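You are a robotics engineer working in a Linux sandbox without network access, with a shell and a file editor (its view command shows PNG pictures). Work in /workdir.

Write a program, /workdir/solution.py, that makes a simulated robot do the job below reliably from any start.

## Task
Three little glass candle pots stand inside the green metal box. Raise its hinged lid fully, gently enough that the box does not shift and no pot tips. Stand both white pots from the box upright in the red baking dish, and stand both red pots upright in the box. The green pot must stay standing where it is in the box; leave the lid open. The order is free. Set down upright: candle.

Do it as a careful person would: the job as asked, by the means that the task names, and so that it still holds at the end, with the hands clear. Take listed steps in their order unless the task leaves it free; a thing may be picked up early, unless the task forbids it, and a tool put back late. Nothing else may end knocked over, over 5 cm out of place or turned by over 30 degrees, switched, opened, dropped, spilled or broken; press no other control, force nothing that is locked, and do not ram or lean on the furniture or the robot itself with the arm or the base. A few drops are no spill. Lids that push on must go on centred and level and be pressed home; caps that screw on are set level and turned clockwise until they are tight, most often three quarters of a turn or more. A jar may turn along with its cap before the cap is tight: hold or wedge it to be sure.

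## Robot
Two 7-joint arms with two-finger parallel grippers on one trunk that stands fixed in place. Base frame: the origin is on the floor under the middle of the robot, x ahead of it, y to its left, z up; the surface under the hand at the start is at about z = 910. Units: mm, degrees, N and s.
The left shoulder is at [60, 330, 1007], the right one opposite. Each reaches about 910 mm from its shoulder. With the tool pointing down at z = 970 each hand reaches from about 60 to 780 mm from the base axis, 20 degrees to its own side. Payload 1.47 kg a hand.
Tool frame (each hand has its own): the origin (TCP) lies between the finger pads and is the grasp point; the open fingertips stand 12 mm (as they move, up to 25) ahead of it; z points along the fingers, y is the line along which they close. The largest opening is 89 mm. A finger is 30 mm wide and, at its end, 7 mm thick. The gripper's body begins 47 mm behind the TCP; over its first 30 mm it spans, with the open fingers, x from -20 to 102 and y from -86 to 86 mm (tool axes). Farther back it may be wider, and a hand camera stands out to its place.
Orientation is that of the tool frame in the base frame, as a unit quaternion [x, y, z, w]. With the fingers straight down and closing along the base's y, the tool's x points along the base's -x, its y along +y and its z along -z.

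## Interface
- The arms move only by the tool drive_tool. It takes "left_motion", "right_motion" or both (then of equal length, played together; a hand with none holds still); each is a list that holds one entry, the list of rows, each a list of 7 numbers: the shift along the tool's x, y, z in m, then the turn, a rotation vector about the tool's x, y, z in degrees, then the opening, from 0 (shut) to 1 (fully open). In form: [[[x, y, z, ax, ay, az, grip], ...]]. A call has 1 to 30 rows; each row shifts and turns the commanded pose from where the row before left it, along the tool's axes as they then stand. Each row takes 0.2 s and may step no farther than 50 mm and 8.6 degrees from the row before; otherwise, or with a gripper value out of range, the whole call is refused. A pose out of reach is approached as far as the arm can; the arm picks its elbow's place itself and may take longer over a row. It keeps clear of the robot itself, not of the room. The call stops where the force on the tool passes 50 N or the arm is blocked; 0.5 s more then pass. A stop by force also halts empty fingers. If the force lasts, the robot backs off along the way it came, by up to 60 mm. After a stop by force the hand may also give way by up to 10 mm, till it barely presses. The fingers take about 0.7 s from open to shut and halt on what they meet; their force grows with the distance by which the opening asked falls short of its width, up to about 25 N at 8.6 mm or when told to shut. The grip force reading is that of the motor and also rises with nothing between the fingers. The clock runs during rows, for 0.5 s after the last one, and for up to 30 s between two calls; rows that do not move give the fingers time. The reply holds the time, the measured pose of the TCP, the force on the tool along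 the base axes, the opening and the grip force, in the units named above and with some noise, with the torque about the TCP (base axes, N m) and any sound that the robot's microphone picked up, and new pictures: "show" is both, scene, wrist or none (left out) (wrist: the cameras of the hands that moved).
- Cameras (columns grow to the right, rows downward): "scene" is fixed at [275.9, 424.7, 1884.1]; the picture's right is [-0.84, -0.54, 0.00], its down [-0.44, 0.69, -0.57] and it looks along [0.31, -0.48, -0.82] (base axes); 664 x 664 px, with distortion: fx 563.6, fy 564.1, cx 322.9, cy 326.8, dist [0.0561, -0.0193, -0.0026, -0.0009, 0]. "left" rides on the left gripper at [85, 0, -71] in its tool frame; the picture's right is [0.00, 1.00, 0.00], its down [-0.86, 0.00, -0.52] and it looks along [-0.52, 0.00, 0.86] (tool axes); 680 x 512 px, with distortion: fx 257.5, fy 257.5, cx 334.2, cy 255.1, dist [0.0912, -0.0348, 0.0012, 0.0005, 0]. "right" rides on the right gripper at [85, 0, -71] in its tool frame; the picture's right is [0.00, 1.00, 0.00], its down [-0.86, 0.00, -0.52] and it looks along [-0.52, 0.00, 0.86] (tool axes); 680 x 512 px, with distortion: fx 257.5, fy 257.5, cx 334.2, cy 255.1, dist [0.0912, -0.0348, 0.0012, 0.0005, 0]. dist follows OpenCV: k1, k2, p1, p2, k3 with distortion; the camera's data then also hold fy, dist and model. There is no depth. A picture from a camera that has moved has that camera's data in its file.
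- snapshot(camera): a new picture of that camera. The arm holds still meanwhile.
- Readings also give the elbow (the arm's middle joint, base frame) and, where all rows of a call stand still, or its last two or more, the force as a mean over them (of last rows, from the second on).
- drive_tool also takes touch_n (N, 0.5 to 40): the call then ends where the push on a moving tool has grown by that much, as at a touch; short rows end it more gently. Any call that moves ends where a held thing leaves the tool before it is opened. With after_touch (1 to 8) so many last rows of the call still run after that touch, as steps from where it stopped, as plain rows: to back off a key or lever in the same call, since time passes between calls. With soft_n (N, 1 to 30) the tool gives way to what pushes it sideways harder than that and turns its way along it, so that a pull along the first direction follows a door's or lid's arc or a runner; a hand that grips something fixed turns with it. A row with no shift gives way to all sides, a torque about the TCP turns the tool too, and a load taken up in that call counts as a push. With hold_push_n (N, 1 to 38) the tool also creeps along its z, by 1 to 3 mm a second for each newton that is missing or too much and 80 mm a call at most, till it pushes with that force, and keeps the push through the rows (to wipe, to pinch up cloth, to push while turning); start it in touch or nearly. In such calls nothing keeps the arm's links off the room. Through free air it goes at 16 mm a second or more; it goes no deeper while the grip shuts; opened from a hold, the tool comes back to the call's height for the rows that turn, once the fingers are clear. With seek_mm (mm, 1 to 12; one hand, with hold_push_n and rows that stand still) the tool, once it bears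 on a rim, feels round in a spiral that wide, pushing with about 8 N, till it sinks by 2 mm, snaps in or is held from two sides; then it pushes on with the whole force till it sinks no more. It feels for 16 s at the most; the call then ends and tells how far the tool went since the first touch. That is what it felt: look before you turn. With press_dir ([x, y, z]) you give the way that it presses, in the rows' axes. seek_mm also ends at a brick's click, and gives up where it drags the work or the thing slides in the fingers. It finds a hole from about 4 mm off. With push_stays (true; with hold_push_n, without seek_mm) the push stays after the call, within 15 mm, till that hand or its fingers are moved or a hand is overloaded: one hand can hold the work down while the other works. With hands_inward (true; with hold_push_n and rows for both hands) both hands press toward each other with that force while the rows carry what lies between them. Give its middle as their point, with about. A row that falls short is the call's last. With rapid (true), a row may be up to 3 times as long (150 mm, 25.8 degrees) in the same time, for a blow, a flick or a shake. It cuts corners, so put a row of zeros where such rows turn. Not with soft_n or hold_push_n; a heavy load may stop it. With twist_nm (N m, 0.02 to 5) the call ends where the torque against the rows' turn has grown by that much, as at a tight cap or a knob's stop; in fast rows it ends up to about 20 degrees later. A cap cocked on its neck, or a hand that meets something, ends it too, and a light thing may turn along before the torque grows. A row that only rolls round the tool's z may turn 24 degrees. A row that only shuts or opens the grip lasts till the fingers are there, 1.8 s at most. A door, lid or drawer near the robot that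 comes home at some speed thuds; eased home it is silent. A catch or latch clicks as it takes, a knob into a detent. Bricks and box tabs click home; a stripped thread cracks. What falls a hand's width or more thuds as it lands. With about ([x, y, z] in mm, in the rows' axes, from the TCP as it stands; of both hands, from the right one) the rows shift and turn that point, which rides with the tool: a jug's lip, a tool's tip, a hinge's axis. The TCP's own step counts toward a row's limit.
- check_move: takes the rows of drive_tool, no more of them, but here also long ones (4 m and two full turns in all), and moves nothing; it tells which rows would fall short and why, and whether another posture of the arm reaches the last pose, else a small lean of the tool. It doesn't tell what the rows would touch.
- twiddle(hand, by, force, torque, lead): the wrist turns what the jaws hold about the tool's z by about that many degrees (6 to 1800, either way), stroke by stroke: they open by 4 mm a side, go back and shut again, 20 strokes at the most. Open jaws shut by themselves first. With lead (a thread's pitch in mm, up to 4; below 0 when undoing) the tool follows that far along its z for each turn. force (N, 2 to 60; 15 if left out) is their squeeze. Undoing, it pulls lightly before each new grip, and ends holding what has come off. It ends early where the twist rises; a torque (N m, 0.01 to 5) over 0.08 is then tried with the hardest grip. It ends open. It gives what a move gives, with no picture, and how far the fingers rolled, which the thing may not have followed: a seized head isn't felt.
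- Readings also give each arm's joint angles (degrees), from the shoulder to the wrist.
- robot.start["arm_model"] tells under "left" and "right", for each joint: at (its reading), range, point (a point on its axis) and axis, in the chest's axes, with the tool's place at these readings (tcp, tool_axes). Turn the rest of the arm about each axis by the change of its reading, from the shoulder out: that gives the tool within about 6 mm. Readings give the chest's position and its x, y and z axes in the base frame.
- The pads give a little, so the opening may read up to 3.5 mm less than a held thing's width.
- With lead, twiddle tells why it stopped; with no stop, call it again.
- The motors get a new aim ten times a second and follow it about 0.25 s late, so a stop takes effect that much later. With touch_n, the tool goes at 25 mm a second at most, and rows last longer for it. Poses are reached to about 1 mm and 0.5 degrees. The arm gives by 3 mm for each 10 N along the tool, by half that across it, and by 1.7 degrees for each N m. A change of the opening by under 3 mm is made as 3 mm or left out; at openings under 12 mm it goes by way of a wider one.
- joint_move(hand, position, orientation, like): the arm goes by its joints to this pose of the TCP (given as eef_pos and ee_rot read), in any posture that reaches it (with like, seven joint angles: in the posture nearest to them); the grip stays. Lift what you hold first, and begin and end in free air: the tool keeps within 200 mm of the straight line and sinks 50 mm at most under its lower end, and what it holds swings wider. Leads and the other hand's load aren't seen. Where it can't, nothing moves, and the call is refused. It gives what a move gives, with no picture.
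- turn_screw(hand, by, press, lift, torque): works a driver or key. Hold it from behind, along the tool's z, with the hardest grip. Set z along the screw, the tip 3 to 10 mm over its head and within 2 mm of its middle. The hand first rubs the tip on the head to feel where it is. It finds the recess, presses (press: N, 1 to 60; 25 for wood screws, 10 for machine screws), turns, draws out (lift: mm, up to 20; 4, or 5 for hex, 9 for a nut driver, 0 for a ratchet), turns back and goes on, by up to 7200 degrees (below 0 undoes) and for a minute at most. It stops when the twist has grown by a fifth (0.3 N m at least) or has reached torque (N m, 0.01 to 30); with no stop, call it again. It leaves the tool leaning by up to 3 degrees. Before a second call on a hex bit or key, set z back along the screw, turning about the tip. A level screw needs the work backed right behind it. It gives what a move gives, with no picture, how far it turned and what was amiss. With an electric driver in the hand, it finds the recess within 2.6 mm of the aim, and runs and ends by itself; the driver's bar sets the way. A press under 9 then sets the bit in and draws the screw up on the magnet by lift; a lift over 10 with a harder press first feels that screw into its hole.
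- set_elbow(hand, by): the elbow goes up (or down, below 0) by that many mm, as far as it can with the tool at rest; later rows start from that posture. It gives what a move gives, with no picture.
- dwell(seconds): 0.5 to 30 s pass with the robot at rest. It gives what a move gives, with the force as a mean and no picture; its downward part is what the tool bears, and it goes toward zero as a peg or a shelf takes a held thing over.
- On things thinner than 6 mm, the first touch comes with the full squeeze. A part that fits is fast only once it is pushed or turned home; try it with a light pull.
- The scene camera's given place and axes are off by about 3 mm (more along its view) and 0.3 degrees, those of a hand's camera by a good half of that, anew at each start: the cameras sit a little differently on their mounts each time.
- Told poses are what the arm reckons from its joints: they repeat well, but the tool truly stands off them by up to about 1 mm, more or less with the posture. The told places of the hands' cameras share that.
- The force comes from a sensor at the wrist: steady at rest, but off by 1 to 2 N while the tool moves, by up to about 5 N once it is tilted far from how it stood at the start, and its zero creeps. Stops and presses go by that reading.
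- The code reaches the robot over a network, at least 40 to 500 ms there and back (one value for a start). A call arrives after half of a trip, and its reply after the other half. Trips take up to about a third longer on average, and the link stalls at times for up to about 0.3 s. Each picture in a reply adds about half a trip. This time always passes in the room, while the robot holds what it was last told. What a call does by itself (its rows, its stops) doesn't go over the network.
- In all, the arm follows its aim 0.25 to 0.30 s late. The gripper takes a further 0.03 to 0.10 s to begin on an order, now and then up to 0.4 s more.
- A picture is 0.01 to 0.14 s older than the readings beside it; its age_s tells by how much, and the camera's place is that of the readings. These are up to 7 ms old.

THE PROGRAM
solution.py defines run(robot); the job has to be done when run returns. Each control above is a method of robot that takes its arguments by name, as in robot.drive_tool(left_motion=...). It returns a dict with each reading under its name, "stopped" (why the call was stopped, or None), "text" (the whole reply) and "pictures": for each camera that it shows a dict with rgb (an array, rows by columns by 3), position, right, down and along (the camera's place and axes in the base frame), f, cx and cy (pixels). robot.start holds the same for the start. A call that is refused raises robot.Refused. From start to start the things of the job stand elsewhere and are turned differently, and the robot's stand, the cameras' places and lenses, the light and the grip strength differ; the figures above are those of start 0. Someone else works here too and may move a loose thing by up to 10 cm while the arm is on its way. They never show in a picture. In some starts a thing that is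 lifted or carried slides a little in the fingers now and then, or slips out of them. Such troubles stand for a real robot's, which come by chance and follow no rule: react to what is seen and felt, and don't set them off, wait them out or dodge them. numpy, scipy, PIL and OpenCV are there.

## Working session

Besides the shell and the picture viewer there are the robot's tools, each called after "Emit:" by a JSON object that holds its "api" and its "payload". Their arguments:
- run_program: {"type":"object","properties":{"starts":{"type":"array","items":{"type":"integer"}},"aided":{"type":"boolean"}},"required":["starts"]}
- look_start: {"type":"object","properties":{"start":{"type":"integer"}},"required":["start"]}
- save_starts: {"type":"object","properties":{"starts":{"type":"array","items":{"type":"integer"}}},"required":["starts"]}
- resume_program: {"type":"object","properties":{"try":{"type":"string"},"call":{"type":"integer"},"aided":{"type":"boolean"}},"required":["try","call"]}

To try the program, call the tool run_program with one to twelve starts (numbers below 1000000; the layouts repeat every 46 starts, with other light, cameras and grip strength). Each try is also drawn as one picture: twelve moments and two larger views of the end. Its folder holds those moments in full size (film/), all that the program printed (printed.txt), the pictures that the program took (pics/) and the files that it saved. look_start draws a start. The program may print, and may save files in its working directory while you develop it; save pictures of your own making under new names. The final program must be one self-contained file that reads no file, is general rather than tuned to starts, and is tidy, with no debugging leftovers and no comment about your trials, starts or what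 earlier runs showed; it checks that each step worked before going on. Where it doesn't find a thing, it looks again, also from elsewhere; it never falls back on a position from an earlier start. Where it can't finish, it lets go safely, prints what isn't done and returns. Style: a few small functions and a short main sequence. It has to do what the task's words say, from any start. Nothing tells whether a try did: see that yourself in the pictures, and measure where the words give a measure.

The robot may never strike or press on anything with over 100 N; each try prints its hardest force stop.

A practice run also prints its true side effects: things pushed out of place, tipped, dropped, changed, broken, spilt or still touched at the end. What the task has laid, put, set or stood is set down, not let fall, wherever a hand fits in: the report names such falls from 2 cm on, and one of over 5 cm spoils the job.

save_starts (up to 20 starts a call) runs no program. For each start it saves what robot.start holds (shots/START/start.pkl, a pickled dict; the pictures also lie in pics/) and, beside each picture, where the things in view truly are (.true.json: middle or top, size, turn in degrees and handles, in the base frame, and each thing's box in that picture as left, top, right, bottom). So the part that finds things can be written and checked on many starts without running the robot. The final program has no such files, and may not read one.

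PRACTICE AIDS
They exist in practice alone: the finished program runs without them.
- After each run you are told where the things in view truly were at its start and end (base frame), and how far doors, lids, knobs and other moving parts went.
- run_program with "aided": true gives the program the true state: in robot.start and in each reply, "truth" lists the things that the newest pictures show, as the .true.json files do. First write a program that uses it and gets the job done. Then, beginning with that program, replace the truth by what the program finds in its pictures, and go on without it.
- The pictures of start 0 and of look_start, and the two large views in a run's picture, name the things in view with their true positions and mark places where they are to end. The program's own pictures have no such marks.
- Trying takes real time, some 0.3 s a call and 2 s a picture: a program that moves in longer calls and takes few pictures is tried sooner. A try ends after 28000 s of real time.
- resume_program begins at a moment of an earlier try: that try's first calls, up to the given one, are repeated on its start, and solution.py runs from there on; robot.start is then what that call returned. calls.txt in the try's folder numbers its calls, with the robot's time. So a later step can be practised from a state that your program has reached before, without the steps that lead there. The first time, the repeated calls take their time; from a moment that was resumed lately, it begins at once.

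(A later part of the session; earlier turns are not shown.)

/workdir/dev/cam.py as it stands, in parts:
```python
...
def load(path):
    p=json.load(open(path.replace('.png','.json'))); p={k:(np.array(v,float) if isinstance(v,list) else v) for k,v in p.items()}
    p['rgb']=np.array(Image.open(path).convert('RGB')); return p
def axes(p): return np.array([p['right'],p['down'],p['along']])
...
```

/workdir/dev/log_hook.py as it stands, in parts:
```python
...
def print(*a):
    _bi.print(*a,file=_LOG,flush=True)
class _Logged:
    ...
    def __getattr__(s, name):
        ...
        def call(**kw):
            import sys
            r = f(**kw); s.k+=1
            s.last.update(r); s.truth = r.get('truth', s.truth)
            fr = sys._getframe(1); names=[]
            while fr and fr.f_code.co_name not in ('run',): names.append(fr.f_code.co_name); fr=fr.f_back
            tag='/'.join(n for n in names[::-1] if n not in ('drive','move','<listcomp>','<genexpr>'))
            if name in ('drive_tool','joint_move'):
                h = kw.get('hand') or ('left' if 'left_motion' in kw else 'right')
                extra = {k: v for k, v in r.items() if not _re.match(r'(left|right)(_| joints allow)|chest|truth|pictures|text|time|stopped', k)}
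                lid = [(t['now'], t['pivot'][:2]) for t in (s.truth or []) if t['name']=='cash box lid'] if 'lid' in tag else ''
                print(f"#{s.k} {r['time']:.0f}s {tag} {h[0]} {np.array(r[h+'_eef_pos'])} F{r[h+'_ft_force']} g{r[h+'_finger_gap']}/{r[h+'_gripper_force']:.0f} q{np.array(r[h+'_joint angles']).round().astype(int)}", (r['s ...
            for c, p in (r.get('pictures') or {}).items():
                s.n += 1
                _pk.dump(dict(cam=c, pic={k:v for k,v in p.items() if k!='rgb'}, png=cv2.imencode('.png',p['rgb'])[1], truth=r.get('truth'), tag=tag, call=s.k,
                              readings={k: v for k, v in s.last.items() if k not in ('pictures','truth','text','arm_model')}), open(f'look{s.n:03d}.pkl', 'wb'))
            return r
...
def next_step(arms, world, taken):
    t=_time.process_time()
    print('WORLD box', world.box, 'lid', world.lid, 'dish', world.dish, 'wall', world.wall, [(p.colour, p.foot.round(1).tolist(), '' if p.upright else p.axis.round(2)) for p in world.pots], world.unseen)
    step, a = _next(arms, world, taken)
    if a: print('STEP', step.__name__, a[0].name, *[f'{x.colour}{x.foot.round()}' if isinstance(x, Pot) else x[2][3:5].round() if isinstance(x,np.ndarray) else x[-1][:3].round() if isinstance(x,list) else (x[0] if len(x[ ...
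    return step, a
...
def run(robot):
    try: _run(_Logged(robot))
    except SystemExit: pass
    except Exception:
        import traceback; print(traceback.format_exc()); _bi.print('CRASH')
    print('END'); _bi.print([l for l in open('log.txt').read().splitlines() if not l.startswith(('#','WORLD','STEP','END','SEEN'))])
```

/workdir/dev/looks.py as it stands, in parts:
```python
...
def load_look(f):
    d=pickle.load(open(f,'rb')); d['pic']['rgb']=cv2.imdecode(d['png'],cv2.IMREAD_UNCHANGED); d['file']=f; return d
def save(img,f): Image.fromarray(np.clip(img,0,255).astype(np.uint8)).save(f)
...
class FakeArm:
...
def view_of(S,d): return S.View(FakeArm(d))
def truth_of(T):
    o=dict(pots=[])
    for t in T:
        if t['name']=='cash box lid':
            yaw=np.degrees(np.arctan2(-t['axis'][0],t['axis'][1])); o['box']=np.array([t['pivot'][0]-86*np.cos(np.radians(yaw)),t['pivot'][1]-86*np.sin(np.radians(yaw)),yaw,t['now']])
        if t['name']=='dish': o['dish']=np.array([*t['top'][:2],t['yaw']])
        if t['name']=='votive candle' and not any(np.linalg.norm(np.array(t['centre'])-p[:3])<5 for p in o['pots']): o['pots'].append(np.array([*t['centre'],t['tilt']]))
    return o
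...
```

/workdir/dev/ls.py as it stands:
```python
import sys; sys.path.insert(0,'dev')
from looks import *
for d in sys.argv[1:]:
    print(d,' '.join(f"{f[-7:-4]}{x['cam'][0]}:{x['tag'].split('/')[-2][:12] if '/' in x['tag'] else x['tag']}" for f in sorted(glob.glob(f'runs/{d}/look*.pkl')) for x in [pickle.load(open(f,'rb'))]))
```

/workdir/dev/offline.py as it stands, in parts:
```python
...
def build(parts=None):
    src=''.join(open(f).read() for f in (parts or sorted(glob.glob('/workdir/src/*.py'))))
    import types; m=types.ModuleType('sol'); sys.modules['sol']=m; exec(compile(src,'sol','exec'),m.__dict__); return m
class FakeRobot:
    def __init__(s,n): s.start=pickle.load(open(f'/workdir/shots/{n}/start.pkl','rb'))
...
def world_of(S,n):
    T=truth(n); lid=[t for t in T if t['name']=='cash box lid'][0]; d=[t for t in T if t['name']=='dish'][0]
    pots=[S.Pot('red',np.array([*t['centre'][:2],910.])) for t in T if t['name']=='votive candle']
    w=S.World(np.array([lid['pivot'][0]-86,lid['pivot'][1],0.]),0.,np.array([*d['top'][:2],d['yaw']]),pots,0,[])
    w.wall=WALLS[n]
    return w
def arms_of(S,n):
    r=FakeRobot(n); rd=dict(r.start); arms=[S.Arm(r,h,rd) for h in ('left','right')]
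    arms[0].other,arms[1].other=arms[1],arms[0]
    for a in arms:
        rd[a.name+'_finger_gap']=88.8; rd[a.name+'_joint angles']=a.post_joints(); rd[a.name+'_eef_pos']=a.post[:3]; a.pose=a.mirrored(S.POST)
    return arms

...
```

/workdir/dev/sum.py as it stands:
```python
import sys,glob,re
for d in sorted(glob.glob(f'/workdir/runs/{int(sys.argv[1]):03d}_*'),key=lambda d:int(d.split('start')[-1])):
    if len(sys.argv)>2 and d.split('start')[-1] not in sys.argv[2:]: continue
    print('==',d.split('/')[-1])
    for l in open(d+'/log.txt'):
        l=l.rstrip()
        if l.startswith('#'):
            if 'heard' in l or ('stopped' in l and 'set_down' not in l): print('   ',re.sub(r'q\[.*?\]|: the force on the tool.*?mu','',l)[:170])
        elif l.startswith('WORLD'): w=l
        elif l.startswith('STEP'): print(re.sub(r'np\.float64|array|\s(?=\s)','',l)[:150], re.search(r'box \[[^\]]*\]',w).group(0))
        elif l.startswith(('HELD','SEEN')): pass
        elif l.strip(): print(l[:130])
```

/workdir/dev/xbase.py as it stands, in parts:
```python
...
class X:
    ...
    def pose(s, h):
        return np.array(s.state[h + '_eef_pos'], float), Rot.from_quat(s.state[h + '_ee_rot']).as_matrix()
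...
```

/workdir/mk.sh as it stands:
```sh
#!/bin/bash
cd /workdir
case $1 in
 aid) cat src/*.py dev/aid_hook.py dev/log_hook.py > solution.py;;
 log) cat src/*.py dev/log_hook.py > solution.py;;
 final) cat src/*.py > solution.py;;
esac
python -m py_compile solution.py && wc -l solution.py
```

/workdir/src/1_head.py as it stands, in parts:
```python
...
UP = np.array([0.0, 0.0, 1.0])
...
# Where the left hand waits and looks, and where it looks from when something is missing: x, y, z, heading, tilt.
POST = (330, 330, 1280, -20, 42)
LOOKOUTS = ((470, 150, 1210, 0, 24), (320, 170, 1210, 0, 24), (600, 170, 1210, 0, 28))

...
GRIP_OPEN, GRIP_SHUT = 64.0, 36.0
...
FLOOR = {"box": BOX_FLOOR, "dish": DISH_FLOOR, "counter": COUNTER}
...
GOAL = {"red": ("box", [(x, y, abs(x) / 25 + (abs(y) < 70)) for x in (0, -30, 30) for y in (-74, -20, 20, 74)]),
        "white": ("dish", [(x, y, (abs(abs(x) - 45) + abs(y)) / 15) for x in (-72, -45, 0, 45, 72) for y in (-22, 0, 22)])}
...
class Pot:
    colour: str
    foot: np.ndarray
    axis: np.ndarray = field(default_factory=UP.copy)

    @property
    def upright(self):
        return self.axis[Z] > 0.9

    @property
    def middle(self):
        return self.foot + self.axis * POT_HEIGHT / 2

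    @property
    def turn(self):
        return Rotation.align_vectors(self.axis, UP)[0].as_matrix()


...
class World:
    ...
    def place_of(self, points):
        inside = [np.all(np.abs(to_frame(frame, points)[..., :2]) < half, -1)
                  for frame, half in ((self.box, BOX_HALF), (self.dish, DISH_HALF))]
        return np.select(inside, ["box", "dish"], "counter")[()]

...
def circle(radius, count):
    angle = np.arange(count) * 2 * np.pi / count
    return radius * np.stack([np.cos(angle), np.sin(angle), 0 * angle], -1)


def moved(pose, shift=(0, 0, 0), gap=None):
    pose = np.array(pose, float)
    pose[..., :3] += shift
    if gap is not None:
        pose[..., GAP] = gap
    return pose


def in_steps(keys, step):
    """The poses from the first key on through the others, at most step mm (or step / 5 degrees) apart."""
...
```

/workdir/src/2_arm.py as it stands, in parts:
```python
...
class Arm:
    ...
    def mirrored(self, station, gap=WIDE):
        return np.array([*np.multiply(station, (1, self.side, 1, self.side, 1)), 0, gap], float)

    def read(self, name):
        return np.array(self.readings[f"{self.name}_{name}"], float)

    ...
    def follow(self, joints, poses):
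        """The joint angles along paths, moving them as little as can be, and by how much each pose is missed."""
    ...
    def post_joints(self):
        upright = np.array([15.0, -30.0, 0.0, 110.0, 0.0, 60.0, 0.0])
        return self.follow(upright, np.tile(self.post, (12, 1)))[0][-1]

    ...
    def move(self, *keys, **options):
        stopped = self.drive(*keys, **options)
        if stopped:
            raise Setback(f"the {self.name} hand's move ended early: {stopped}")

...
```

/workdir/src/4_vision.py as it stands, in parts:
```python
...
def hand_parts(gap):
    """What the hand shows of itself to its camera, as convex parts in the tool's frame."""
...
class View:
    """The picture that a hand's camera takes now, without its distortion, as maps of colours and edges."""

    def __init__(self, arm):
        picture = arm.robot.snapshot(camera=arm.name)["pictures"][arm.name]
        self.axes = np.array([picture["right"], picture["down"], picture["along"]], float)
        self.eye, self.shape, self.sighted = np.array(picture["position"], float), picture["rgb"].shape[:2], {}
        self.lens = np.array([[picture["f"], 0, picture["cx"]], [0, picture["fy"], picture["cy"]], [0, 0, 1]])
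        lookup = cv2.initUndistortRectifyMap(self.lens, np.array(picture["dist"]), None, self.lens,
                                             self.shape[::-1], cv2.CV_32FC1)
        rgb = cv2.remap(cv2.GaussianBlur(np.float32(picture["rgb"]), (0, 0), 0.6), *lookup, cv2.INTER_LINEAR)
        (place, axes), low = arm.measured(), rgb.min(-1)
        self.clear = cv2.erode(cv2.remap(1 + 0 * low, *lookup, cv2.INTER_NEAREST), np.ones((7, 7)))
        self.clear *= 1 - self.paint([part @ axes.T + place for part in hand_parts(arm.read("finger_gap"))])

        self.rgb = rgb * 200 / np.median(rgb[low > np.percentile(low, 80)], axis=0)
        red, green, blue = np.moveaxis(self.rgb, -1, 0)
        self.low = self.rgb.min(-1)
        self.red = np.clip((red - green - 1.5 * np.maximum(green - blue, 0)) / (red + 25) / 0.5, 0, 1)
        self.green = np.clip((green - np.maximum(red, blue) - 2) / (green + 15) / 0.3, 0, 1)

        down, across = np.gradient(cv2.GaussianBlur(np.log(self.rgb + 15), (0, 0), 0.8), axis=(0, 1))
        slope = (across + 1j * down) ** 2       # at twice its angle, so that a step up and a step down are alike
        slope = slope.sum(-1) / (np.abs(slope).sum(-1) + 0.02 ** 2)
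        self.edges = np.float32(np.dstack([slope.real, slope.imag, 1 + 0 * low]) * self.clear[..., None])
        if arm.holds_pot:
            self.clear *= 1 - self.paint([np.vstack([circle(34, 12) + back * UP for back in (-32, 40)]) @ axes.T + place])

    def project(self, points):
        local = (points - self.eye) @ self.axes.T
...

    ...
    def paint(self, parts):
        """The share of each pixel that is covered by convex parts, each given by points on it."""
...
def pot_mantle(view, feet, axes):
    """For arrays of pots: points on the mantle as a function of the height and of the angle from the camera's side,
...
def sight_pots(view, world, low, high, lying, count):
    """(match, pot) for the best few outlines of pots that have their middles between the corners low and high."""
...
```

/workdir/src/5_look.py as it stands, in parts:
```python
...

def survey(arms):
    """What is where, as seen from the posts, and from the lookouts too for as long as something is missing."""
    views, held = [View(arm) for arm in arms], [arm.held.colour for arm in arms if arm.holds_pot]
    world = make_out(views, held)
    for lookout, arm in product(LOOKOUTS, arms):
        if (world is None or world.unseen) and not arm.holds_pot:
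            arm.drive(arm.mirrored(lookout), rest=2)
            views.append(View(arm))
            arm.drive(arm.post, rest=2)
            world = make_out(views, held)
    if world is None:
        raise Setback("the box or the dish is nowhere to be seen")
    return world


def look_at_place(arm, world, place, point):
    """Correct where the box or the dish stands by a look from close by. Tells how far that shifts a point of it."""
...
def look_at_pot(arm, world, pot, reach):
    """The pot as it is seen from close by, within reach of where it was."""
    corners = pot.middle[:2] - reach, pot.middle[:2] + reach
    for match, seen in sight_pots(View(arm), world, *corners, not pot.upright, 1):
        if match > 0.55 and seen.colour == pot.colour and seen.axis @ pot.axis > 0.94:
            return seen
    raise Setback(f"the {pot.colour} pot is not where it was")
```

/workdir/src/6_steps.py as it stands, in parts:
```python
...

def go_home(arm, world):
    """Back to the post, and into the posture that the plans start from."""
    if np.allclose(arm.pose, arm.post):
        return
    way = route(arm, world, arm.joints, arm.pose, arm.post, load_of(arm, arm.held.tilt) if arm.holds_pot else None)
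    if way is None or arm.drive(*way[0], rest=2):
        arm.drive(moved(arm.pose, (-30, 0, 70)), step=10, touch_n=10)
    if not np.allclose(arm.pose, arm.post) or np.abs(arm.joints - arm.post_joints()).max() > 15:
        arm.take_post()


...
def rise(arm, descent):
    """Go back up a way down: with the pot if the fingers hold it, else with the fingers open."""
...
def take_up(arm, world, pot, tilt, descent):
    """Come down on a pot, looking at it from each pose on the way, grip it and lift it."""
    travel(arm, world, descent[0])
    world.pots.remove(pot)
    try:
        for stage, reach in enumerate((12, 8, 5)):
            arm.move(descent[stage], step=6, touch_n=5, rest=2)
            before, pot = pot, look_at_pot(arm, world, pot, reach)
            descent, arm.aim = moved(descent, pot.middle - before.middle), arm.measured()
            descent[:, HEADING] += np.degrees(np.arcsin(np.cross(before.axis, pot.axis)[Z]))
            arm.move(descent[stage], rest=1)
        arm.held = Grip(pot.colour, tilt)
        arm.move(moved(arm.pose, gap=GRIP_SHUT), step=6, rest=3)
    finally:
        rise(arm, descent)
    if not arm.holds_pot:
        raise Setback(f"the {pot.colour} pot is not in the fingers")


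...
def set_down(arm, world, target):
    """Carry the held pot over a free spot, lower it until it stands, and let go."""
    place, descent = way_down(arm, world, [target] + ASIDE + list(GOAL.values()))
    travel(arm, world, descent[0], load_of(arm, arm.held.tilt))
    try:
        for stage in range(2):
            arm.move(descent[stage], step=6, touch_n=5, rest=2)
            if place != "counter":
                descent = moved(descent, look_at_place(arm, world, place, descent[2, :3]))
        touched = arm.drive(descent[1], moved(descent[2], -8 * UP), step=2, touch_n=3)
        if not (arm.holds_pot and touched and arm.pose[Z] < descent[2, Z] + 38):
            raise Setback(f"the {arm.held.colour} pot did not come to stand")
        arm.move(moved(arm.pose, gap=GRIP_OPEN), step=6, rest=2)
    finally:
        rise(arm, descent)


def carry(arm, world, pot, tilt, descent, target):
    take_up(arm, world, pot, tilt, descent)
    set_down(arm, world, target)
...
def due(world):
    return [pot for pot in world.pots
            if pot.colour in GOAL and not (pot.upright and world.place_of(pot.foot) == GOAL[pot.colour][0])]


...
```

```bash
cd /workdir; head -8 runs/027_start2/log.txt | cut -c1-260; cat > /tmp/a.py <<'E'
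import sys; sys.path.insert(0,'dev')
from offline import *
S=build(); np.set_printoptions(precision=0,suppress=True,linewidth=200)
w=world_of(S,2); arms=arms_of(S,2); a=arms[0]
print(a.range.T, a.post_joints(), arms[1].post_joints())
for post in [(330,330,1280,-20,42),(440,380,1220,-18,47),(380,380,1260,-20,44),(360,400,1270,-22,44),(380,350,1280,-18,42)]:
    S.POST=post; a.pose=a.mirrored(post); j=a.post_joints()
    p=S.in_steps([a.post,np.array([w.box[0]-85,w.box[1],1090,0,31,0,88.8])],25); tr,miss=a.follow(j,p)
    print(post,j,tr[-1],miss.max(),np.minimum(tr-a.range[:,0],a.range[:,1]-tr).min(0))
E
python /tmp/a.py
```

```text
#1 6s take_post/call l [ 329.8  330.5 1280.4] F[0.2, -0.7, 0.2] g89.0/0 q[ -40  -28    5   94 -144  -87  131]    
#2 7s take_post/call l [ 330.   329.5 1279.8] F[0.3, -0.7, 0.0] g89.0/0 q[ -41  -28    5   95 -144  -86  131]    
#3 14s take_post/call r [ 329.4 -330.4 1279.8] F[0.8, -0.7, 1.0] g89.0/0 q[ -42  -28    5   95 -144  -87  130]    
#4 15s take_post/call r [ 330.7 -329.7 1280.5] F[0.7, -0.6, 0.7] g89.0/0 q[ -42  -28    6   94 -144  -87  130]    
WORLD box [604.8   2.4  -0.1] lid 0.0 dish [ 540.3 -313.   -23.1] wall 962.0 [('red', [587.0, 376.0, 910.0], ''), ('red', [784.0, 149.0, 910.0], '')] []
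STEP carry left red[784. 149. 910.] 22 [-14.  22.] (10, 250) 14s
no free way for the left hand
WORLD box [604.8   2.7  -0. ] lid 0.0 dish [ 540.3 -313.2  -23.2] wall 962.0 [('red', [587.0, 376.0, 910.0], ''), ('red', [783.5, 149.0, 910.0], '')] []
[[-175. -116. -175.   -3. -175.  -95. -175.]
 [ 175.  118.  175.  181.  175.  178.  175.]] [ 14. -60. -10. 124.   1.  75. -15.] [ 14. -60. -10. 124.   1.  75. -15.]
(330, 330, 1280, -20, 42) [ 14. -60. -10. 124.   1.  75. -15.] [ -8.  -2.  49. 107. -24.  52.  53.] 3.3000463634899545e-05 [162.  57. 126.  50. 151. 106. 122.]
(440, 380, 1220, -18, 47) [ 15. -50. -21. 133.   1.  51. -24.] [ -0.  -1.  42. 107. -25.  52.  54.] 1.2319904162052818e-05 [161.  67. 133.  45. 150. 126. 121.]
(380, 380, 1260, -20, 44) [ 14. -55. -19. 126.   0.  66. -23.] [ -3.  -1.  45. 107. -25.  52.  54.] 1.8477521514959655e-05 [162.  61. 130.  48. 150. 114. 121.]
(360, 400, 1270, -22, 44) [ 15. -57. -21. 123.  -0.  71. -26.] [ -4.  -1.  46. 107. -25.  52.  54.] 2.2300678757848294e-05 [161.  59. 129.  48. 150. 109. 121.]
(380, 350, 1280, -18, 42) [ 13. -52. -13. 121.   1.  69. -17.] [ -3.  -1.  44. 107. -25.  52.  54.] 1.617373770202802e-05 [162.  65. 131.  52. 150. 111. 121.]
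```

```bash
cd /workdir; for d in 026_start5 026_start18 025_start14 027_start0 027_start14 027_start20; do grep take_post runs/$d/log.txt | head -4 | sed -n '1p;3p' | cut -c1-140; done; python - <<'E'
import pickle
for n in (0,2,5,14,18,20):
    s=pickle.load(open(f'/workdir/shots/{n}/start.pkl','rb')); print(n,s['left_joint angles'],s['left_eef_pos'],s['right_joint angles'],s['right_eef_pos'])
E
```

```text
#1 3s take_post l [ 439.8  380.3 1219.8] F[0.1, 0.0, 0.7] g88.8/0 q[ 14 -50 -21 133   2  51 -24]    
#3 7s take_post r [ 440.2 -380.3 1219.8] F[0.6, 0.5, 0.4] g88.8/0 q[ 14 -50 -21 133   2  50 -24]    
#1 3s take_post l [ 440.1  380.7 1219.8] F[0.0, 0.1, -0.3] g88.8/0 q[ 14 -50 -20 133   2  51 -25]    
#3 8s take_post r [ 440.4 -380.3 1220.1] F[0.2, 0.4, 0.0] g88.8/0 q[ 14 -50 -21 133   2  51 -24]    
#1 3s take_post l [ 439.8  379.8 1219.6] F[0.8, -0.4, 0.9] g88.9/0 q[ 14 -50 -20 133   2  50 -24]    
#3 8s take_post r [ 440.2 -380.2 1219.9] F[-1.1, 0.8, -0.5] g88.9/0 q[ 14 -50 -21 132   2  51 -24]    
#1 6s take_post/call l [ 330.1  330.6 1279.5] F[0.1, -0.1, -0.2] g88.8/0 q[ -42  -28    6   95 -144  -87  130]    
#3 13s take_post/call r [ 329.9 -330.1 1280.1] F[0.1, 0.5, 0.3] g88.8/0 q[ -41  -28    5   94 -144  -87  131]    
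#1 7s take_post/call l [ 329.5  329.9 1280.1] F[0.7, -0.2, 1.0] g88.9/0 q[ -41  -28    5   95 -144  -87  130]    
#3 14s take_post/call r [ 329.8 -330.5 1280. ] F[-0.7, 0.9, -0.8] g88.9/0 q[ -40  -28    5   94 -144  -86  131]    
#1 7s take_post/call l [ 329.5  330.6 1279.4] F[0.4, 0.2, -0.2] g88.8/0 q[ -40  -28    5   95 -144  -87  131]    
#3 14s take_post/call r [ 329.4 -330.1 1279.7] F[1.3, -0.3, -0.4] g88.8/0 q[ -41  -28    5   95 -144  -87  131]    
0 [37.6, -12.6, 1.6, 67.6, 0.6, 125.0, -140.5] [289.5, 137.2, 1317.5] [70.6, -19.4, -28.5, 85.6, -9.8, 111.3, -140.0] [355.8, -163.4, 1247.4]
2 [46.3, -13.1, -11.4, 82.8, -2.8, 110.2, -145.7] [364.7, 143.3, 1246.8] [60.0, -13.8, -21.6, 82.5, -5.3, 110.3, -142.9] [365.4, -141.1, 1247.5]
5 [43.6, -9.5, 2.9, 79.5, 0.5, 110.0, -133.4] [315.6, 55.2, 1247.6] [80.8, -31.4, -30.1, 85.3, -17.8, 121.3, -134.9] [317.7, -229.4, 1274.9]
14 [55.3, -19.0, -18.5, 87.1, -6.3, 110.9, -144.6] [351.4, 172.2, 1247.4] [58.8, -12.6, -20.6, 81.6, -4.6, 110.2, -143.0] [367.0, -134.8, 1247.2]
18 [62.3, -34.2, -20.9, 90.6, -13.6, 121.0, -142.4] [291.8, 261.2, 1271.4] [43.8, -3.7, 5.8, 73.3, 0.3, 110.3, -130.3] [319.8, -20.1, 1248.2]
20 [64.8, -21.1, -24.6, 87.6, -9.2, 111.5, -141.7] [349.4, 177.1, 1247.3] [-48.5, -24.6, 8.5, 92.5, 3.8, 111.8, 140.6] [302.0, -496.7, 1247.6]
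```

```bash
cd /workdir; python - <<'E'
s=open('src/1_head.py').read()
s=s.replace("POST = (330, 330, 1280, -20, 42)","POST = (440, 380, 1220, -18, 47)")
s=s.replace("LOOKOUTS = ((470, 150, 1210, 0, 24), (320, 170, 1210, 0, 24), (600, 170, 1210, 0, 28))","LOOKOUTS = ((370, 190, 1210, 0, 22), (490, 120, 1210, 0, 24), (600, 190, 1210, 0, 28))")
open('src/1_head.py','w').write(s)
s=open('dev/log_hook.py').read()
s=s.replace("_bi.print([l for l in open('log.txt').read().splitlines() if not l.startswith(('#','WORLD','STEP','END','SEEN'))])","import collections; _bi.print(dict(collections.Counter(l[:90] for l in open('log.txt').read().splitlines() if not l.startswith(('#','WORLD','STEP','END','SEEN')))))")
s=s.replace("not in ('drive','move',","not in ('drive','move','call','work',")
s=s.replace("    t=_time.process_time()\n","    t=_time.process_time()\n    L=[l for l in open('log.txt').read().splitlines() if not l.startswith(('#','WORLD','SEEN'))][-8:]\n    if len(L)==8 and len(set(L[1::2]))==1 and not L[-1].startswith('STEP'): print('LOOP'); raise SystemExit\n")
open('dev/log_hook.py','w').write(s)
E
./mk.sh log
```

```text
1201 solution.py
```

Emit:
{"api": "run_program", "payload": {"starts": [0,2,14,20], "aided": true}}

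```text
start 0: the program ran to its end; ended at 415 s after 196 calls; force stops 0; side effects: none; picture: runs/028_start0/film.png
truly, at the start (base frame, mm): cash box lid middle [630.0, 0.0, 986.0], turned to -0.0 degrees (shut 0.0, open 105.0); dish top [509.0, -330.0, 915.0], turned -171.0 degrees; votive candle middle [861.0, 195.0, 937.0], turned 151.0 degrees; votive candle middle [725.0, 281.0, 937.0], turned 115.0 degrees; baking dish middle [509.0, -330.0, 939.0], turned -171.0 degrees
truly, at the end (base frame, mm): cash box lid middle [764.0, 0.0, 1044.0], turned to 105.0 degrees (shut 0.0, open 105.0); votive candle middle [556.0, -322.0, 942.0], turned -75.0 degrees; dish top [509.0, -330.0, 915.0], turned -171.0 degrees; votive candle middle [467.0, -337.0, 942.0], turned -86.0 degrees; votive candle middle [629.0, -67.0, 941.0], turned 66.0 degrees; cash box top [634.0, 1.0, 914.0], turned -90.0 degrees; votive candle middle [631.0, 71.0, 941.0], turned 45.0 degrees; votive candle middle [634.0, 1.0, 941.0], turned 0.0 degrees; baking dish middle [509.0, -330.0, 939.0], turned -171.0 degrees; kettle lid middle [707.0, 665.0, 1061.0], turned -160.0 degrees
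truly, parts that move: cash box lid turns from 0 (shut) to 105 (open) degrees: -0 at the start, -0 to 105 on the way, 105 at the end; pull-out bread board slides from 0 (shut) to 300 (open) mm: 0 at the start, 0 to 0 on the way, 0 at the end; utensil drawer slides from 0 (shut) to 390 (open) mm: 0 at the start, 0 to 0 on the way, 0 at the end; blind vane four turns from 0 (shut) to 70 (open) degrees: 0 at the start, 0 to 0 on the way, 0 at the end; blind vane three turns from 0 (shut) to 70 (open) degrees: 0 at the start, 0 to 0 on the way, 0 at the end; blind vane five turns from 0 (shut) to 70 (open) degrees: 0 at the start, 0 to 0 on the way, 0 at the end; blind vane two turns from 0 (shut) to 70 (open) degrees: 0 at the start, 0 to 0 on the way, 0 at the end; blind vane six turns from 0 (shut) to 70 (open) degrees: 0 at the start, 0 to 0 on the way, 0 at the end
{'the white pot is not where it was': 1, 'Done.': 1}

start 2: the program ran to its end; ended at 388 s after 181 calls; force stops 0; side effects: none; picture: runs/028_start2/film.png
truly, at the start (base frame, mm): cash box lid middle [602.0, 0.0, 986.0], turned to -0.0 degrees (shut 0.0, open 105.0); dish top [542.0, -316.0, 915.0], turned 157.0 degrees; votive candle middle [787.0, 146.0, 937.0], turned -14.0 degrees; votive candle middle [588.0, 374.0, 937.0], turned -13.0 degrees; baking dish middle [542.0, -316.0, 939.0], turned 157.0 degrees; cash box middle [604.0, 0.0, 936.0], turned -90.0 degrees
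truly, at the end (base frame, mm): cash box lid middle [736.0, 0.0, 1044.0], turned to 105.0 degrees (shut 0.0, open 105.0); votive candle middle [499.0, -297.0, 942.0], turned -82.0 degrees; dish top [542.0, -316.0, 915.0], turned 157.0 degrees; votive candle middle [586.0, -332.0, 942.0], turned -86.0 degrees; votive candle middle [604.0, 71.0, 941.0], turned -75.0 degrees; cash box top [606.0, -1.0, 914.0], turned -90.0 degrees; votive candle middle [602.0, -73.0, 941.0], turned -94.0 degrees; votive candle middle [606.0, -1.0, 941.0], turned 0.0 degrees; baking dish middle [542.0, -316.0, 939.0], turned 157.0 degrees
truly, parts that move: cash box lid turns from 0 (shut) to 105 (open) degrees: -0 at the start, -0 to 105 on the way, 105 at the end; pull-out bread board slides from 0 (shut) to 300 (open) mm: 0 at the start, 0 to 0 on the way, 0 at the end; utensil drawer slides from 0 (shut) to 390 (open) mm: 0 at the start, 0 to 0 on the way, 0 at the end; blind vane six turns from 0 (shut) to 70 (open) degrees: 0 at the start, 0 to 0 on the way, 0 at the end; blind vane five turns from 0 (shut) to 70 (open) degrees: 0 at the start, 0 to 0 on the way, 0 at the end; blind vane seven turns from 0 (shut) to 70 (open) degrees: 0 at the start, 0 to 0 on the way, 0 at the end
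{'Done.': 1}

start 14: the program ran to its end; ended at 354 s after 112 calls; force stops 0; side effects: none; picture: runs/028_start14/film.png
truly, at the start (base frame, mm): cash box lid middle [746.0, 50.0, 986.0], turned to -0.0 degrees (shut 0.0, open 105.0); dish top [696.0, -270.0, 915.0], turned -157.0 degrees; votive candle middle [809.0, 392.0, 937.0], turned -105.0 degrees; votive candle middle [602.0, 125.0, 937.0], turned -70.0 degrees
truly, at the end (base frame, mm): cash box lid middle [879.0, 49.0, 1044.0], turned to 105.0 degrees (shut 0.0, open 105.0); votive candle middle [749.0, 125.0, 941.0], turned 0.0 degrees; dish top [696.0, -270.0, 915.0], turned -157.0 degrees; votive candle middle [749.0, -25.0, 941.0], turned 0.0 degrees; votive candle middle [809.0, 392.0, 937.0], turned -105.0 degrees; cash box top [749.0, 50.0, 914.0], turned -90.0 degrees; votive candle middle [602.0, 125.0, 937.0], turned -70.0 degrees; votive candle middle [749.0, 50.0, 941.0], turned 0.0 degrees; baking dish middle [696.0, -270.0, 939.0], turned -157.0 degrees
truly, parts that move: cash box lid turns from 0 (shut) to 105 (open) degrees: -0 at the start, -0 to 105 on the way, 105 at the end; pull-out bread board slides from 0 (shut) to 300 (open) mm: 0 at the start, 0 to 0 on the way, 0 at the end; utensil drawer slides from 0 (shut) to 390 (open) mm: 0 at the start, 0 to 0 on the way, 0 at the end; blind vane four turns from 0 (shut) to 70 (open) degrees: 0 at the start, 0 to 0 on the way, 0 at the end; blind vane three turns from 0 (shut) to 70 (open) degrees: 0 at the start, 0 to 0 on the way, 0 at the end; blind vane five turns from 0 (shut) to 70 (open) degrees: 0 at the start, 0 to 0 on the way, 0 at the end; blind vane two turns from 0 (shut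) to 70 (open) degrees: 0 at the start, 0 to 0 on the way, 0 at the end; blind vane one turns from 0 (shut) to 70 (open) degrees: 0 at the start, 0 to 0 on the way, 0 at the end
{'the white pot is not where it was': 4, 'LOOP': 1}

start 20: the program ran to its end; ended at 442 s after 200 calls; force stops 0; side effects: none; picture: runs/028_start20/film.png
truly, at the start (base frame, mm): cash box lid middle [700.0, 50.0, 986.0], turned to -0.0 degrees (shut 0.0, open 105.0); dish top [510.0, -86.0, 915.0], turned 86.0 degrees; votive candle middle [703.0, 267.0, 937.0], turned 56.0 degrees; votive candle middle [757.0, 433.0, 937.0], turned -99.0 degrees; baking dish middle [510.0, -86.0, 939.0], turned 86.0 degrees
truly, at the end (base frame, mm): cash box lid middle [835.0, 50.0, 1044.0], turned to 105.0 degrees (shut 0.0, open 105.0); votive candle middle [508.0, -127.0, 942.0], turned -15.0 degrees; votive candle middle [514.0, -45.0, 942.0], turned -44.0 degrees; votive candle middle [705.0, -24.0, 941.0], turned -33.0 degrees; cash box top [705.0, 50.0, 914.0], turned -90.0 degrees; votive candle middle [705.0, 124.0, 941.0], turned 175.0 degrees; votive candle middle [704.0, 50.0, 941.0], turned 0.0 degrees; baking dish middle [510.0, -86.0, 939.0], turned 86.0 degrees
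truly, parts that move: cash box lid turns from 0 (shut) to 105 (open) degrees: -0 at the start, -0 to 105 on the way, 105 at the end; utensil drawer slides from 0 (shut) to 390 (open) mm: 0 at the start, 0 to 0 on the way, 0 at the end; blind vane six turns from 0 (shut) to 70 (open) degrees: 0 at the start, 0 to 0 on the way, 0 at the end; blind vane five turns from 0 (shut) to 70 (open) degrees: 0 at the start, 0 to 0 on the way, 0 at the end; blind vane four turns from 0 (shut) to 70 (open) degrees: 0 at the start, 0 to 0 on the way, 0 at the end
{'the white pot is not where it was': 1, 'the red pot is not in the fingers': 2, 'Done.': 1}
```

```bash
cd /workdir; python dev/sum.py 28; for s in 0 2 14 20; do echo "-- $s"; grep -E "SEEN" runs/028_start$s/log.txt | sed 's/array//g; s/SEEN //; s/  */ /g' | tr '\n' ' ' | cut -c1-1100; echo; done
```

```text
== 028_start0
STEP raise_lid right (30,) (-58, -55, 52) (-6, 25, 52, 100) 12s box [631.1   4.2   0.4]
STEP carry right white[633. 76. 914.] 14 [75. 14.] dish 2s box [633.5   3.6  -0.1]
the white pot is not where it was
STEP carry right white[633. 76. 914.] 14 [75. 14.] dish 2s box [633.6   3.3  -0.1]
STEP carry right white[632. -70. 914.] 14 [84. 14.] dish 1s box [633.5   3.3  -0. ]
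STEP carry left red[856. 197. 910.] 46 [-29. 46.] (10, 250) 7s box [633.6   3.5  -0.1]
STEP carry left red[720. 280. 910.] 6 [-4. 6.] box 2s box [633.3   3.4  -0.2]
STEP carry left red[642. 250. 910.] 14 [-8. 14.] box 3s box [633.2   3.6  -0.3]
Done.
END
== 028_start2
STEP carry left red[781. 150. 910.] 22 [-14. 22.] (10, 250) 11s box [603.7   2.5  -0.2]
STEP raise_lid left (30,) (-58, -55, 52) (-6, 25, 52, 100) 12s box [603.7   2.4  -0.2]
STEP carry right white[607. -74. 914.] 22 [85. 22.] dish 1s box [606.    0.2  -0.1]
STEP carry right white[602. 78. 914.] 14 [87. 14.] dish 1s box [606.    0.5  -0.2]
STEP carry left red[614. 252. 910.] 6 [-8. 6.] box 2s box [605.7   0.5  -0.1]
STEP carry left red[586. 378. 910.] 6 [5. 6.] box 1s box [605.6   0.5  -0.2]
Done.
END
== 028_start14
STEP raise_lid right (36,) (-58, -55, 52) (-26, 25, 34, 100) 16s box [747.4  48.6  -0.9]
STEP carry left white[750. 120. 914.] 22 [-77. 22.] (-130, 250) 41s box [751.1  46.6  -0.5]
the white pot is not where it was
STEP carry left white[749. 120. 914.] 22 [-77. 22.] (-130, 250) 42s box [751.4  46.8  -0.5]
the white pot is not where it was
STEP carry left white[750. 120. 914.] 22 [-77. 22.] (-130, 250) 39s box [751.4  46.8  -0.6]
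the white pot is not where it was
STEP carry left white[750. 120. 914.] 22 [-77. 22.] (-130, 250) 38s box [751.4  47.   -0.7]
the white pot is not where it was
LOOP
END
== 028_start20
STEP raise_lid left (48,) (-58, -55, 52) (-6, 25, 34, 100) 12s box [705.4  51.1   0.2]
STEP carry left white[704. 128. 914.] 22 [-87. 22.] dish 3s box [708.8  49.5   0.1]
the white pot is not where it was
STEP carry right white[702. -20. 914.] 22 [76. 22.] dish 1s box [708.6  49.7   0.1]
STEP carry left white[678. 112. 914.] 6 [-29. 6.] dish 2s box [709.2  49.5   0.3]
STEP carry left red[756. 435. 910.] 14 [ 9. 14.] box 4s box [709.1  50.1   0.1]
STEP carry left red[702. 270. 910.] 22 [-5. 22.] box 3s box [708.8  49.5   0.4]
    #153 348s carry/take_up/rise/back_out l [ 703.6  269.3 1012. ] F[0.3, 0.3, -0.2] g36.4/0  stopped in row 7 (left hand): the held thing left the tool; the comman
the red pot is not in the fingers
STEP carry left red[716. 261. 910.] 22 [-6. 22.] box 2s box [708.9  49.5   0.4]
    #170 380s carry/take_up/rise/back_out l [ 718.4  260.7 1039.9] F[0.5, 0.1, -0.4] g35.6/0  stopped in row 12 (left hand): the held thing left the tool; the comma
the red pot is not in the fingers
STEP carry left red[730. 266. 910.] 22 [-5. 22.] box 2s box [709.   49.9   0.3]
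Done.
END
-- 0
[(0.84, 'white', ([-0.4, -1.4]), 1.0)] [(0.85, 'white', ([-0.4, -0.1]), 1.0)] [(0.55, 'white', ([ 0.5, -1. ]), 1.0)] [(0.86, 'white', ([-0.4, -1.4]), 1.0)] [(0.85, 'white', ([-0.6, -0.1]), 1.0)] [(0.58, 'white', ([ 0.5, -0.5]), 1.0)] [(0.87, 'white', ([-0.4, -6.7]), 1.0)] [(0.87, 'white', ([0.6, 0.6]), 1.0)] [(0.71, 'white', ([ 0., -1.]), 1.0)] [(0.97, 'red', ([ 3. , -0.9]), 1.0)] [(0.93, 'red', ([ 1.4, -0.9]), 1.0)] [(0.79, 'red', ([-1.5, 1. ]), 1.0)] [(0.87, 'red', ([2.2, 0.7]), 1.0)] [(0.72, 'red', ([ 0.3, -0.7]), 1.0)] [(0.73, 'red', ([2. , 1.5]), 1.0)] [(0.92, 'red', ([ 2.1, -0.5]), 1.0)] [(0.88, 'red', ([-0.5, 1. ]), 1.0)] [(0.77, 'red', ([3. , 0.5]), 1.0)] 

-- 2
[(0.93, 'red', ([ 5. , -2.4]), 1.0)] [(0.92, 'red', ([ 0.1, -0.6]), 1.0)] [(0.93, 'red', ([0.5, 0. ]), 1.0)] [(0.9, 'white', ([-0.6, -1.1]), 1.0)] [(0.9, 'white', ([-0.9, 0.3]), 1.0)] [(0.8, 'white', ([0., 0.]), 1.0)] [(0.9, 'white', ([ 2.9, -3.5]), 1.0)] [(0.86, 'white', ([0.1, 0.1]), 1.0)] [(0.68, 'white', ([0., 0.]), 1.0)] [(0.88, 'red', ([0.1, 1.1]), 1.0)] [(0.87, 'red', ([ 0.3, -0.2]), 1.0)] [(0.88, 'red', ([ 1. , -0.5]), 1.0)] [(0.89, 'red', ([-0.3, -3.3]), 1.0)] [(0.89, 'red', ([ 0.3, -0.2]), 1.0)] [(0.86, 'red', ([0.5, 0. ]), 1.0)] 

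-- 14
[(0.79, 'white', ([-1.1, 5. ]), 1.0)] [(0.76, 'white', ([-0.9, 0.8]), 1.0)] [(0.49, 'white', ([-2., 0.]), 1.0)] [(0.81, 'white', ([-1.6, 4.5]), 1.0)] [(0.83, 'white', ([-0.4, 0.8]), 1.0)] [(0.48, 'white', ([-1.5, 1. ]), 1.0)] [(0.8, 'white', ([-1.1, 4.4]), 1.0)] [(0.77, 'white', ([-1.5, 0.8]), 1.0)] [(0.49, 'white', ([-1., 3.]), 1.0)] [(0.81, 'white', ([-1.1, 5. ]), 1.0)] [(0.8, 'white', ([-0.9, 0.8]), 1.0)] [(0.42, 'white', ([-1. , 3.5]), 1.0)] 

-- 20
[(0.85, 'white', ([ 1.1, -3.2]), 1.0)] [(0.33, 'green', ([-8.5, -5.7]), 1.0)] [(0.85, 'white', ([ 2.6, -4.4]), 1.0)] [(0.92, 'white', ([ 0.8, -0.4]), 1.0)] [(0.63, 'white', ([0.5, 1. ]), 1.0)] [(0.9, 'white', ([ 2.4, -1.7]), 1.0)] [(0.82, 'white', ([-0.6, -1.3]), 1.0)] [(0.71, 'white', ([0.5, 0. ]), 1.0)] [(0.88, 'red', ([0.5, 0.5]), 1.0)] [(0.89, 'red', ([ 0.4, -0.3]), 1.0)] [(0.89, 'red', ([0.5, 0. ]), 1.0)] [(0.97, 'red', ([ 1.2, -0.4]), 1.0)] [(0.93, 'red', ([0.2, 0.2]), 1.0)] [(0.87, 'red', ([ 0.5, -0.5]), 1.0)] [(0.95, 'red', ([ 0.8, -0.2]), 1.0)] [(0.97, 'red', ([0.7, 0.2]), 1.0)] [(0.89, 'red', ([0.5, 0. ]), 1.0)] [(0.96, 'red', ([-1.9, 1.2]), 1.0)] [(0.96, 'red', ([ 0.1, -0.1]), 1.0)] [(0.88, 'red', ([ 1. , -0.5]), 1.0)] 
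```

```bash
cd /workdir; python dev/ls.py 028_start14 028_start0 | cut -c1-400; cat > dev/p3.py <<'E'
import sys; sys.path.insert(0,'dev')
from offline import *; from looks import *
S=build(); ims=[]
for f in sys.argv[1:]:
    d=load_look(f); v=view_of(S,d); tcp=np.array(d['readings'][d['cam']+'_eef_pos']); T=truth_of(d['truth'])
    p=min(T['pots'],key=lambda p:np.linalg.norm(p[:2]-tcp[:2])); foot=p[:3]-[0,0,27]; foot[2]=910 if foot[2]<912 else 914
    pts,seen,level=S.pot_mantle(v,foot[None],S.UP[None]); arc=np.linspace(-1,1,40)
    c=v.project(foot+45*S.UP); r=np.linalg.norm(v.project(foot+45*S.UP+v.axes[0]*42)-c); k=200/r
    M=np.array([[k,0,200-k*c[0]],[0,k,200-k*c[1]]])
    for src in (np.clip(v.rgb/np.percentile(v.rgb,95),0,1)**.6*255, np.dstack([128+127*v.edges[...,0],128+127*v.edges[...,1],128*v.edges[...,2]])):
        im=cv2.warpAffine(src,M,(400,400),flags=cv2.INTER_CUBIC)
        for line in (pts(55.,arc*np.pi+0*seen),pts(0.,arc*seen),pts(np.linspace(0,55,12),seen),pts(np.linspace(0,55,12),-seen)):
            for q in v.project(line[0]): cv2.circle(im,tuple(int(x) for x in (q-c)*k+200),1,(0,255,255),-1)
        ims.append(im)
ims+=[ims[0]*0]*(-len(ims)%4)
save(np.vstack([np.hstack(ims[i:i+4]) for i in range(0,len(ims),4)]),'pics/m1.png')
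E
OMP_NUM_THREADS=1 python dev/p3.py runs/028_start14/look008.pkl runs/028_start0/look008.pkl
```

```text
028_start14 001l:survey 002r:survey 003r:look_at_plac 004l:survey 005r:survey 006l:look_at_pot 007l:look_at_pot 008l:look_at_pot 009l:survey 010r:survey 011l:look_at_pot 012l:look_at_pot 013l:look_at_pot 014l:survey 015r:survey 016l:look_at_pot 017l:look_at_pot 018l:look_at_pot 019l:survey 020r:survey 021l:look_at_pot 022l:look_at_pot 023l:look_at_pot 024l:survey 025r:survey
028_start0 001l:survey 002r:survey 003r:look_at_plac 004l:survey 005r:survey 006r:look_at_pot 007r:look_at_pot 008r:look_at_pot 009l:survey 010r:survey 011r:look_at_pot 012r:look_at_pot 013r:look_at_pot 014r:look_at_plac 015r:look_at_plac 016l:survey 017r:survey 018r:look_at_pot 019r:look_at_pot 020r:look_at_pot 021r:look_at_plac 022r:look_at_plac 023l:survey 024r:survey 025l:look_at_pot 026l:look
```

View /workdir/pics/m1.png

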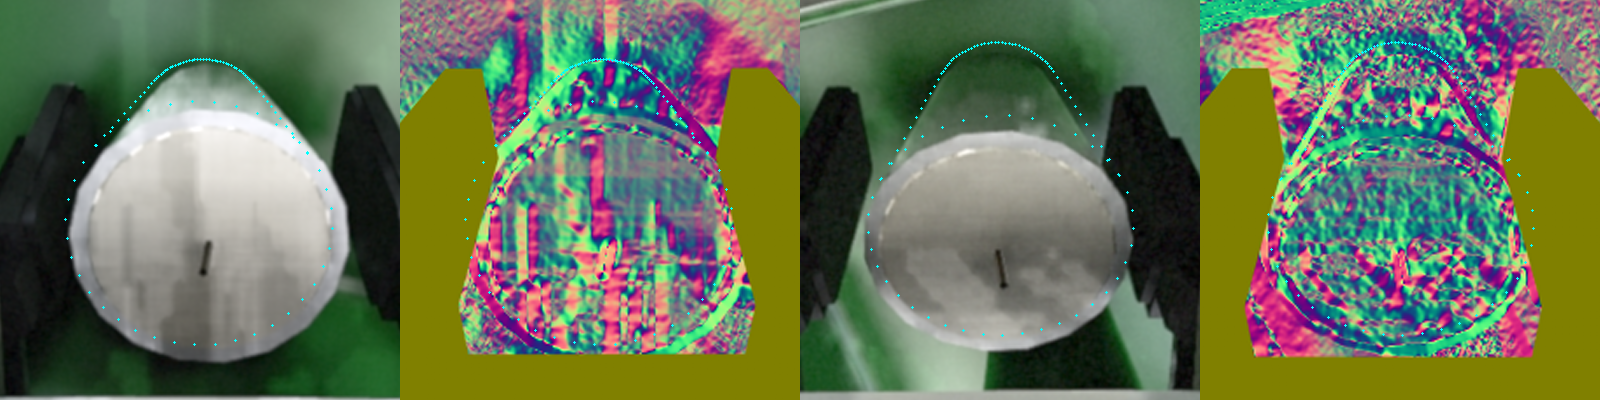

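```bash
cd /workdir; python - <<'E'
s=open('src/4_vision.py').read()
s=s.replace('''    def __init__(self, arm):
        picture =''','''    def __init__(self, arm, between_fingers=None):
        """between_fingers is a point close by that is looked at, and that the hand is known not to hide."""
        picture =''')
s=s.replace('''        self.clear *= 1 - self.paint([part @ axes.T + place for part in hand_parts(arm.read("finger_gap"))])
''','''        if between_fingers is None:
            self.clear *= 1 - self.paint([part @ axes.T + place for part in hand_parts(arm.read("finger_gap"))])
''')
s=s.replace('''        down, across = np.gradient(cv2.GaussianBlur(np.log(self.rgb + 15), (0, 0), 0.8), axis=(0, 1))
''','''        blur = 0.8 if between_fingers is None else 250 / np.linalg.norm(self.eye - between_fingers)
        down, across = np.gradient(blur * cv2.GaussianBlur(np.log(self.rgb + 15), (0, 0), blur), axis=(0, 1))
''').replace("+ 0.02 ** 2)","+ 0.016 ** 2)")
open('src/4_vision.py','w').write(s)
s=open('src/5_look.py').read()
s=s.replace("sight_pots(View(arm), world, *corners, not pot.upright, 1)","sight_pots(View(arm, pot.middle), world, *corners, not pot.upright, 1)")
open('src/5_look.py','w').write(s)
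E
cat > dev/p2.py <<'E'
import sys; sys.path.insert(0,'dev')
from offline import *; from looks import *
S=build(); np.set_printoptions(precision=1,suppress=True,linewidth=200); R={}
for pat in sys.argv[1:]:
 for dd in sorted(glob.glob(f'runs/{pat}')):
  T={}
  for f in sorted(glob.glob(f'{dd}/look*.pkl')):
    d=load_look(f); T.update(truth_of(d['truth']))
    if 'look_at_pot' not in d['tag'] or not T['pots']: continue
    tcp=np.array(d['readings'][d['cam']+'_eef_pos']); w=S.World(T['box'][:3],T['box'][3],T['dish'],[],0,[])
    p=min(T['pots'],key=lambda p:np.linalg.norm(p[:2]-tcp[:2]))
    if p[3]>20: continue
    v=S.View(FakeArm(d),p[:3]); (m,q),=S.sight_pots(v,w,p[:2]-8,p[:2]+8,False,1)
    off=[r[0] for o in ((28,0),(-28,0),(0,28),(0,-28)) for r in S.sight_pots(v,w,p[:2]+o-6,p[:2]+o+6,False,1)]
    R.setdefault((int(round((tcp[2]-p[2])/48)),str(q.colour)),[]).append((m,np.linalg.norm(q.middle[:2]-p[:2]),max(off+[0])))
for k in sorted(R): r=np.array(R[k]); print(k,len(r),'match',np.sort(r[:,0])[:4]*100,'err',np.median(r[:,1]).round(1),r[:,1].max().round(1),'off',np.sort(r[:,2])[-3:]*100)
E
OMP_NUM_THREADS=1 python dev/p2.py '028*' 025_start18 025_start14
```

```text
(0, 'green') 1 match [84.8] err 1.5 1.5 off [0.]
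(0, 'red') 19 match [80.6 83.7 84.4 85.4] err 2.1 4.0 off [57.7 58.6 60.6]
(0, 'white') 12 match [69.9 70.9 71.5 73.1] err 2.5 5.0 off [58.5 61.4 61.5]
(1, 'red') 19 match [71.9 87.2 87.5 87.6] err 2.0 3.1 off [45.5 45.9 46.6]
(1, 'white') 14 match [83.  83.3 83.7 83.9] err 1.9 3.2 off [37.1 38.5 41.4]
(2, 'red') 19 match [86.7 87.3 87.8 88.3] err 2.1 3.3 off [41.  41.2 47.9]
(2, 'white') 14 match [71.1 72.4 72.7 72.8] err 1.4 3.8 off [0. 0. 0.]
```

```bash
cd /workdir; python - <<'E'
s=open('src/5_look.py').read()
s=s.replace('''        if match > 0.55 and seen.colour == pot.colour and seen.axis @ pot.axis > 0.94:
            return seen
''','''        if match > 0.6 and seen.axis @ pot.axis > 0.94:
            return replace(seen, colour=pot.colour)
''')
s=s.replace('''def survey(arms):
    """What is where, as seen from the posts, and from the lookouts too for as long as something is missing."""
''','''def survey(arms, known=()):
    """What is where, as seen from the posts, and from the lookouts too for as long as something is missing.

    Of the pots known before, it keeps only which ones were set down with care."""
''')
s=s.replace('''nowhere to be seen")
    return world
''','''nowhere to be seen")
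    for pot in world.pots:
        pot.set_down = any(old.set_down and np.linalg.norm(old.foot - pot.foot) < 20 for old in known)
    return world
''')
open('src/5_look.py','w').write(s)
s=open('src/1_head.py').read()
s=s.replace('''field(default_factory=UP.copy)
''','''field(default_factory=UP.copy)
    set_down: bool = False          # stood where it is by a hand, rather than fallen there
''')
open('src/1_head.py','w').write(s)
s=open('src/6_steps.py').read()
s=s.replace('''        for stage, reach in enumerate((12, 8, 5)):
            arm.move(descent[stage], step=6, touch_n=5, rest=2)
            before, pot = pot, look_at_pot(arm, world, pot, reach)
''','''        for stage in range(2):
            arm.move(descent[stage], step=6, touch_n=5, rest=2)
            before, pot = pot, look_at_pot(arm, world, pot, 10)
''').replace('''            arm.move(descent[stage], rest=1)
        arm.held =''','''            arm.move(descent[stage], rest=1)
        arm.move(descent[2], step=6, touch_n=5, rest=2)
        look_at_pot(arm, world, pot, 2)
        arm.held =''')
s=s.replace('''        arm.move(moved(arm.pose, gap=GRIP_OPEN), step=6, rest=2)
    finally:
        rise(arm, descent)


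def carry''','''        arm.move(moved(arm.pose, gap=GRIP_OPEN), step=6, rest=2)
        world.pots.append(Pot(arm.held.colour, np.r_[arm.pose[:2], FLOOR[place]], set_down=True))
    finally:
        rise(arm, descent)


def carry''')
s=s.replace('''    return [pot for pot in world.pots
            if pot.colour in GOAL and not (pot.upright and world.place_of(pot.foot) == GOAL[pot.colour][0])]''','''    return [pot for pot in world.pots if pot.colour in GOAL
            and not (pot.upright and pot.set_down and world.place_of(pot.foot) == GOAL[pot.colour][0])]''')
s=s.replace('''            go_home(arm, world)
        world = survey(arms)''','''            go_home(arm, world)
        world = survey(arms, world.pots)''')
open('src/6_steps.py','w').write(s)
E
./mk.sh log
```

```text
1212 solution.py
```

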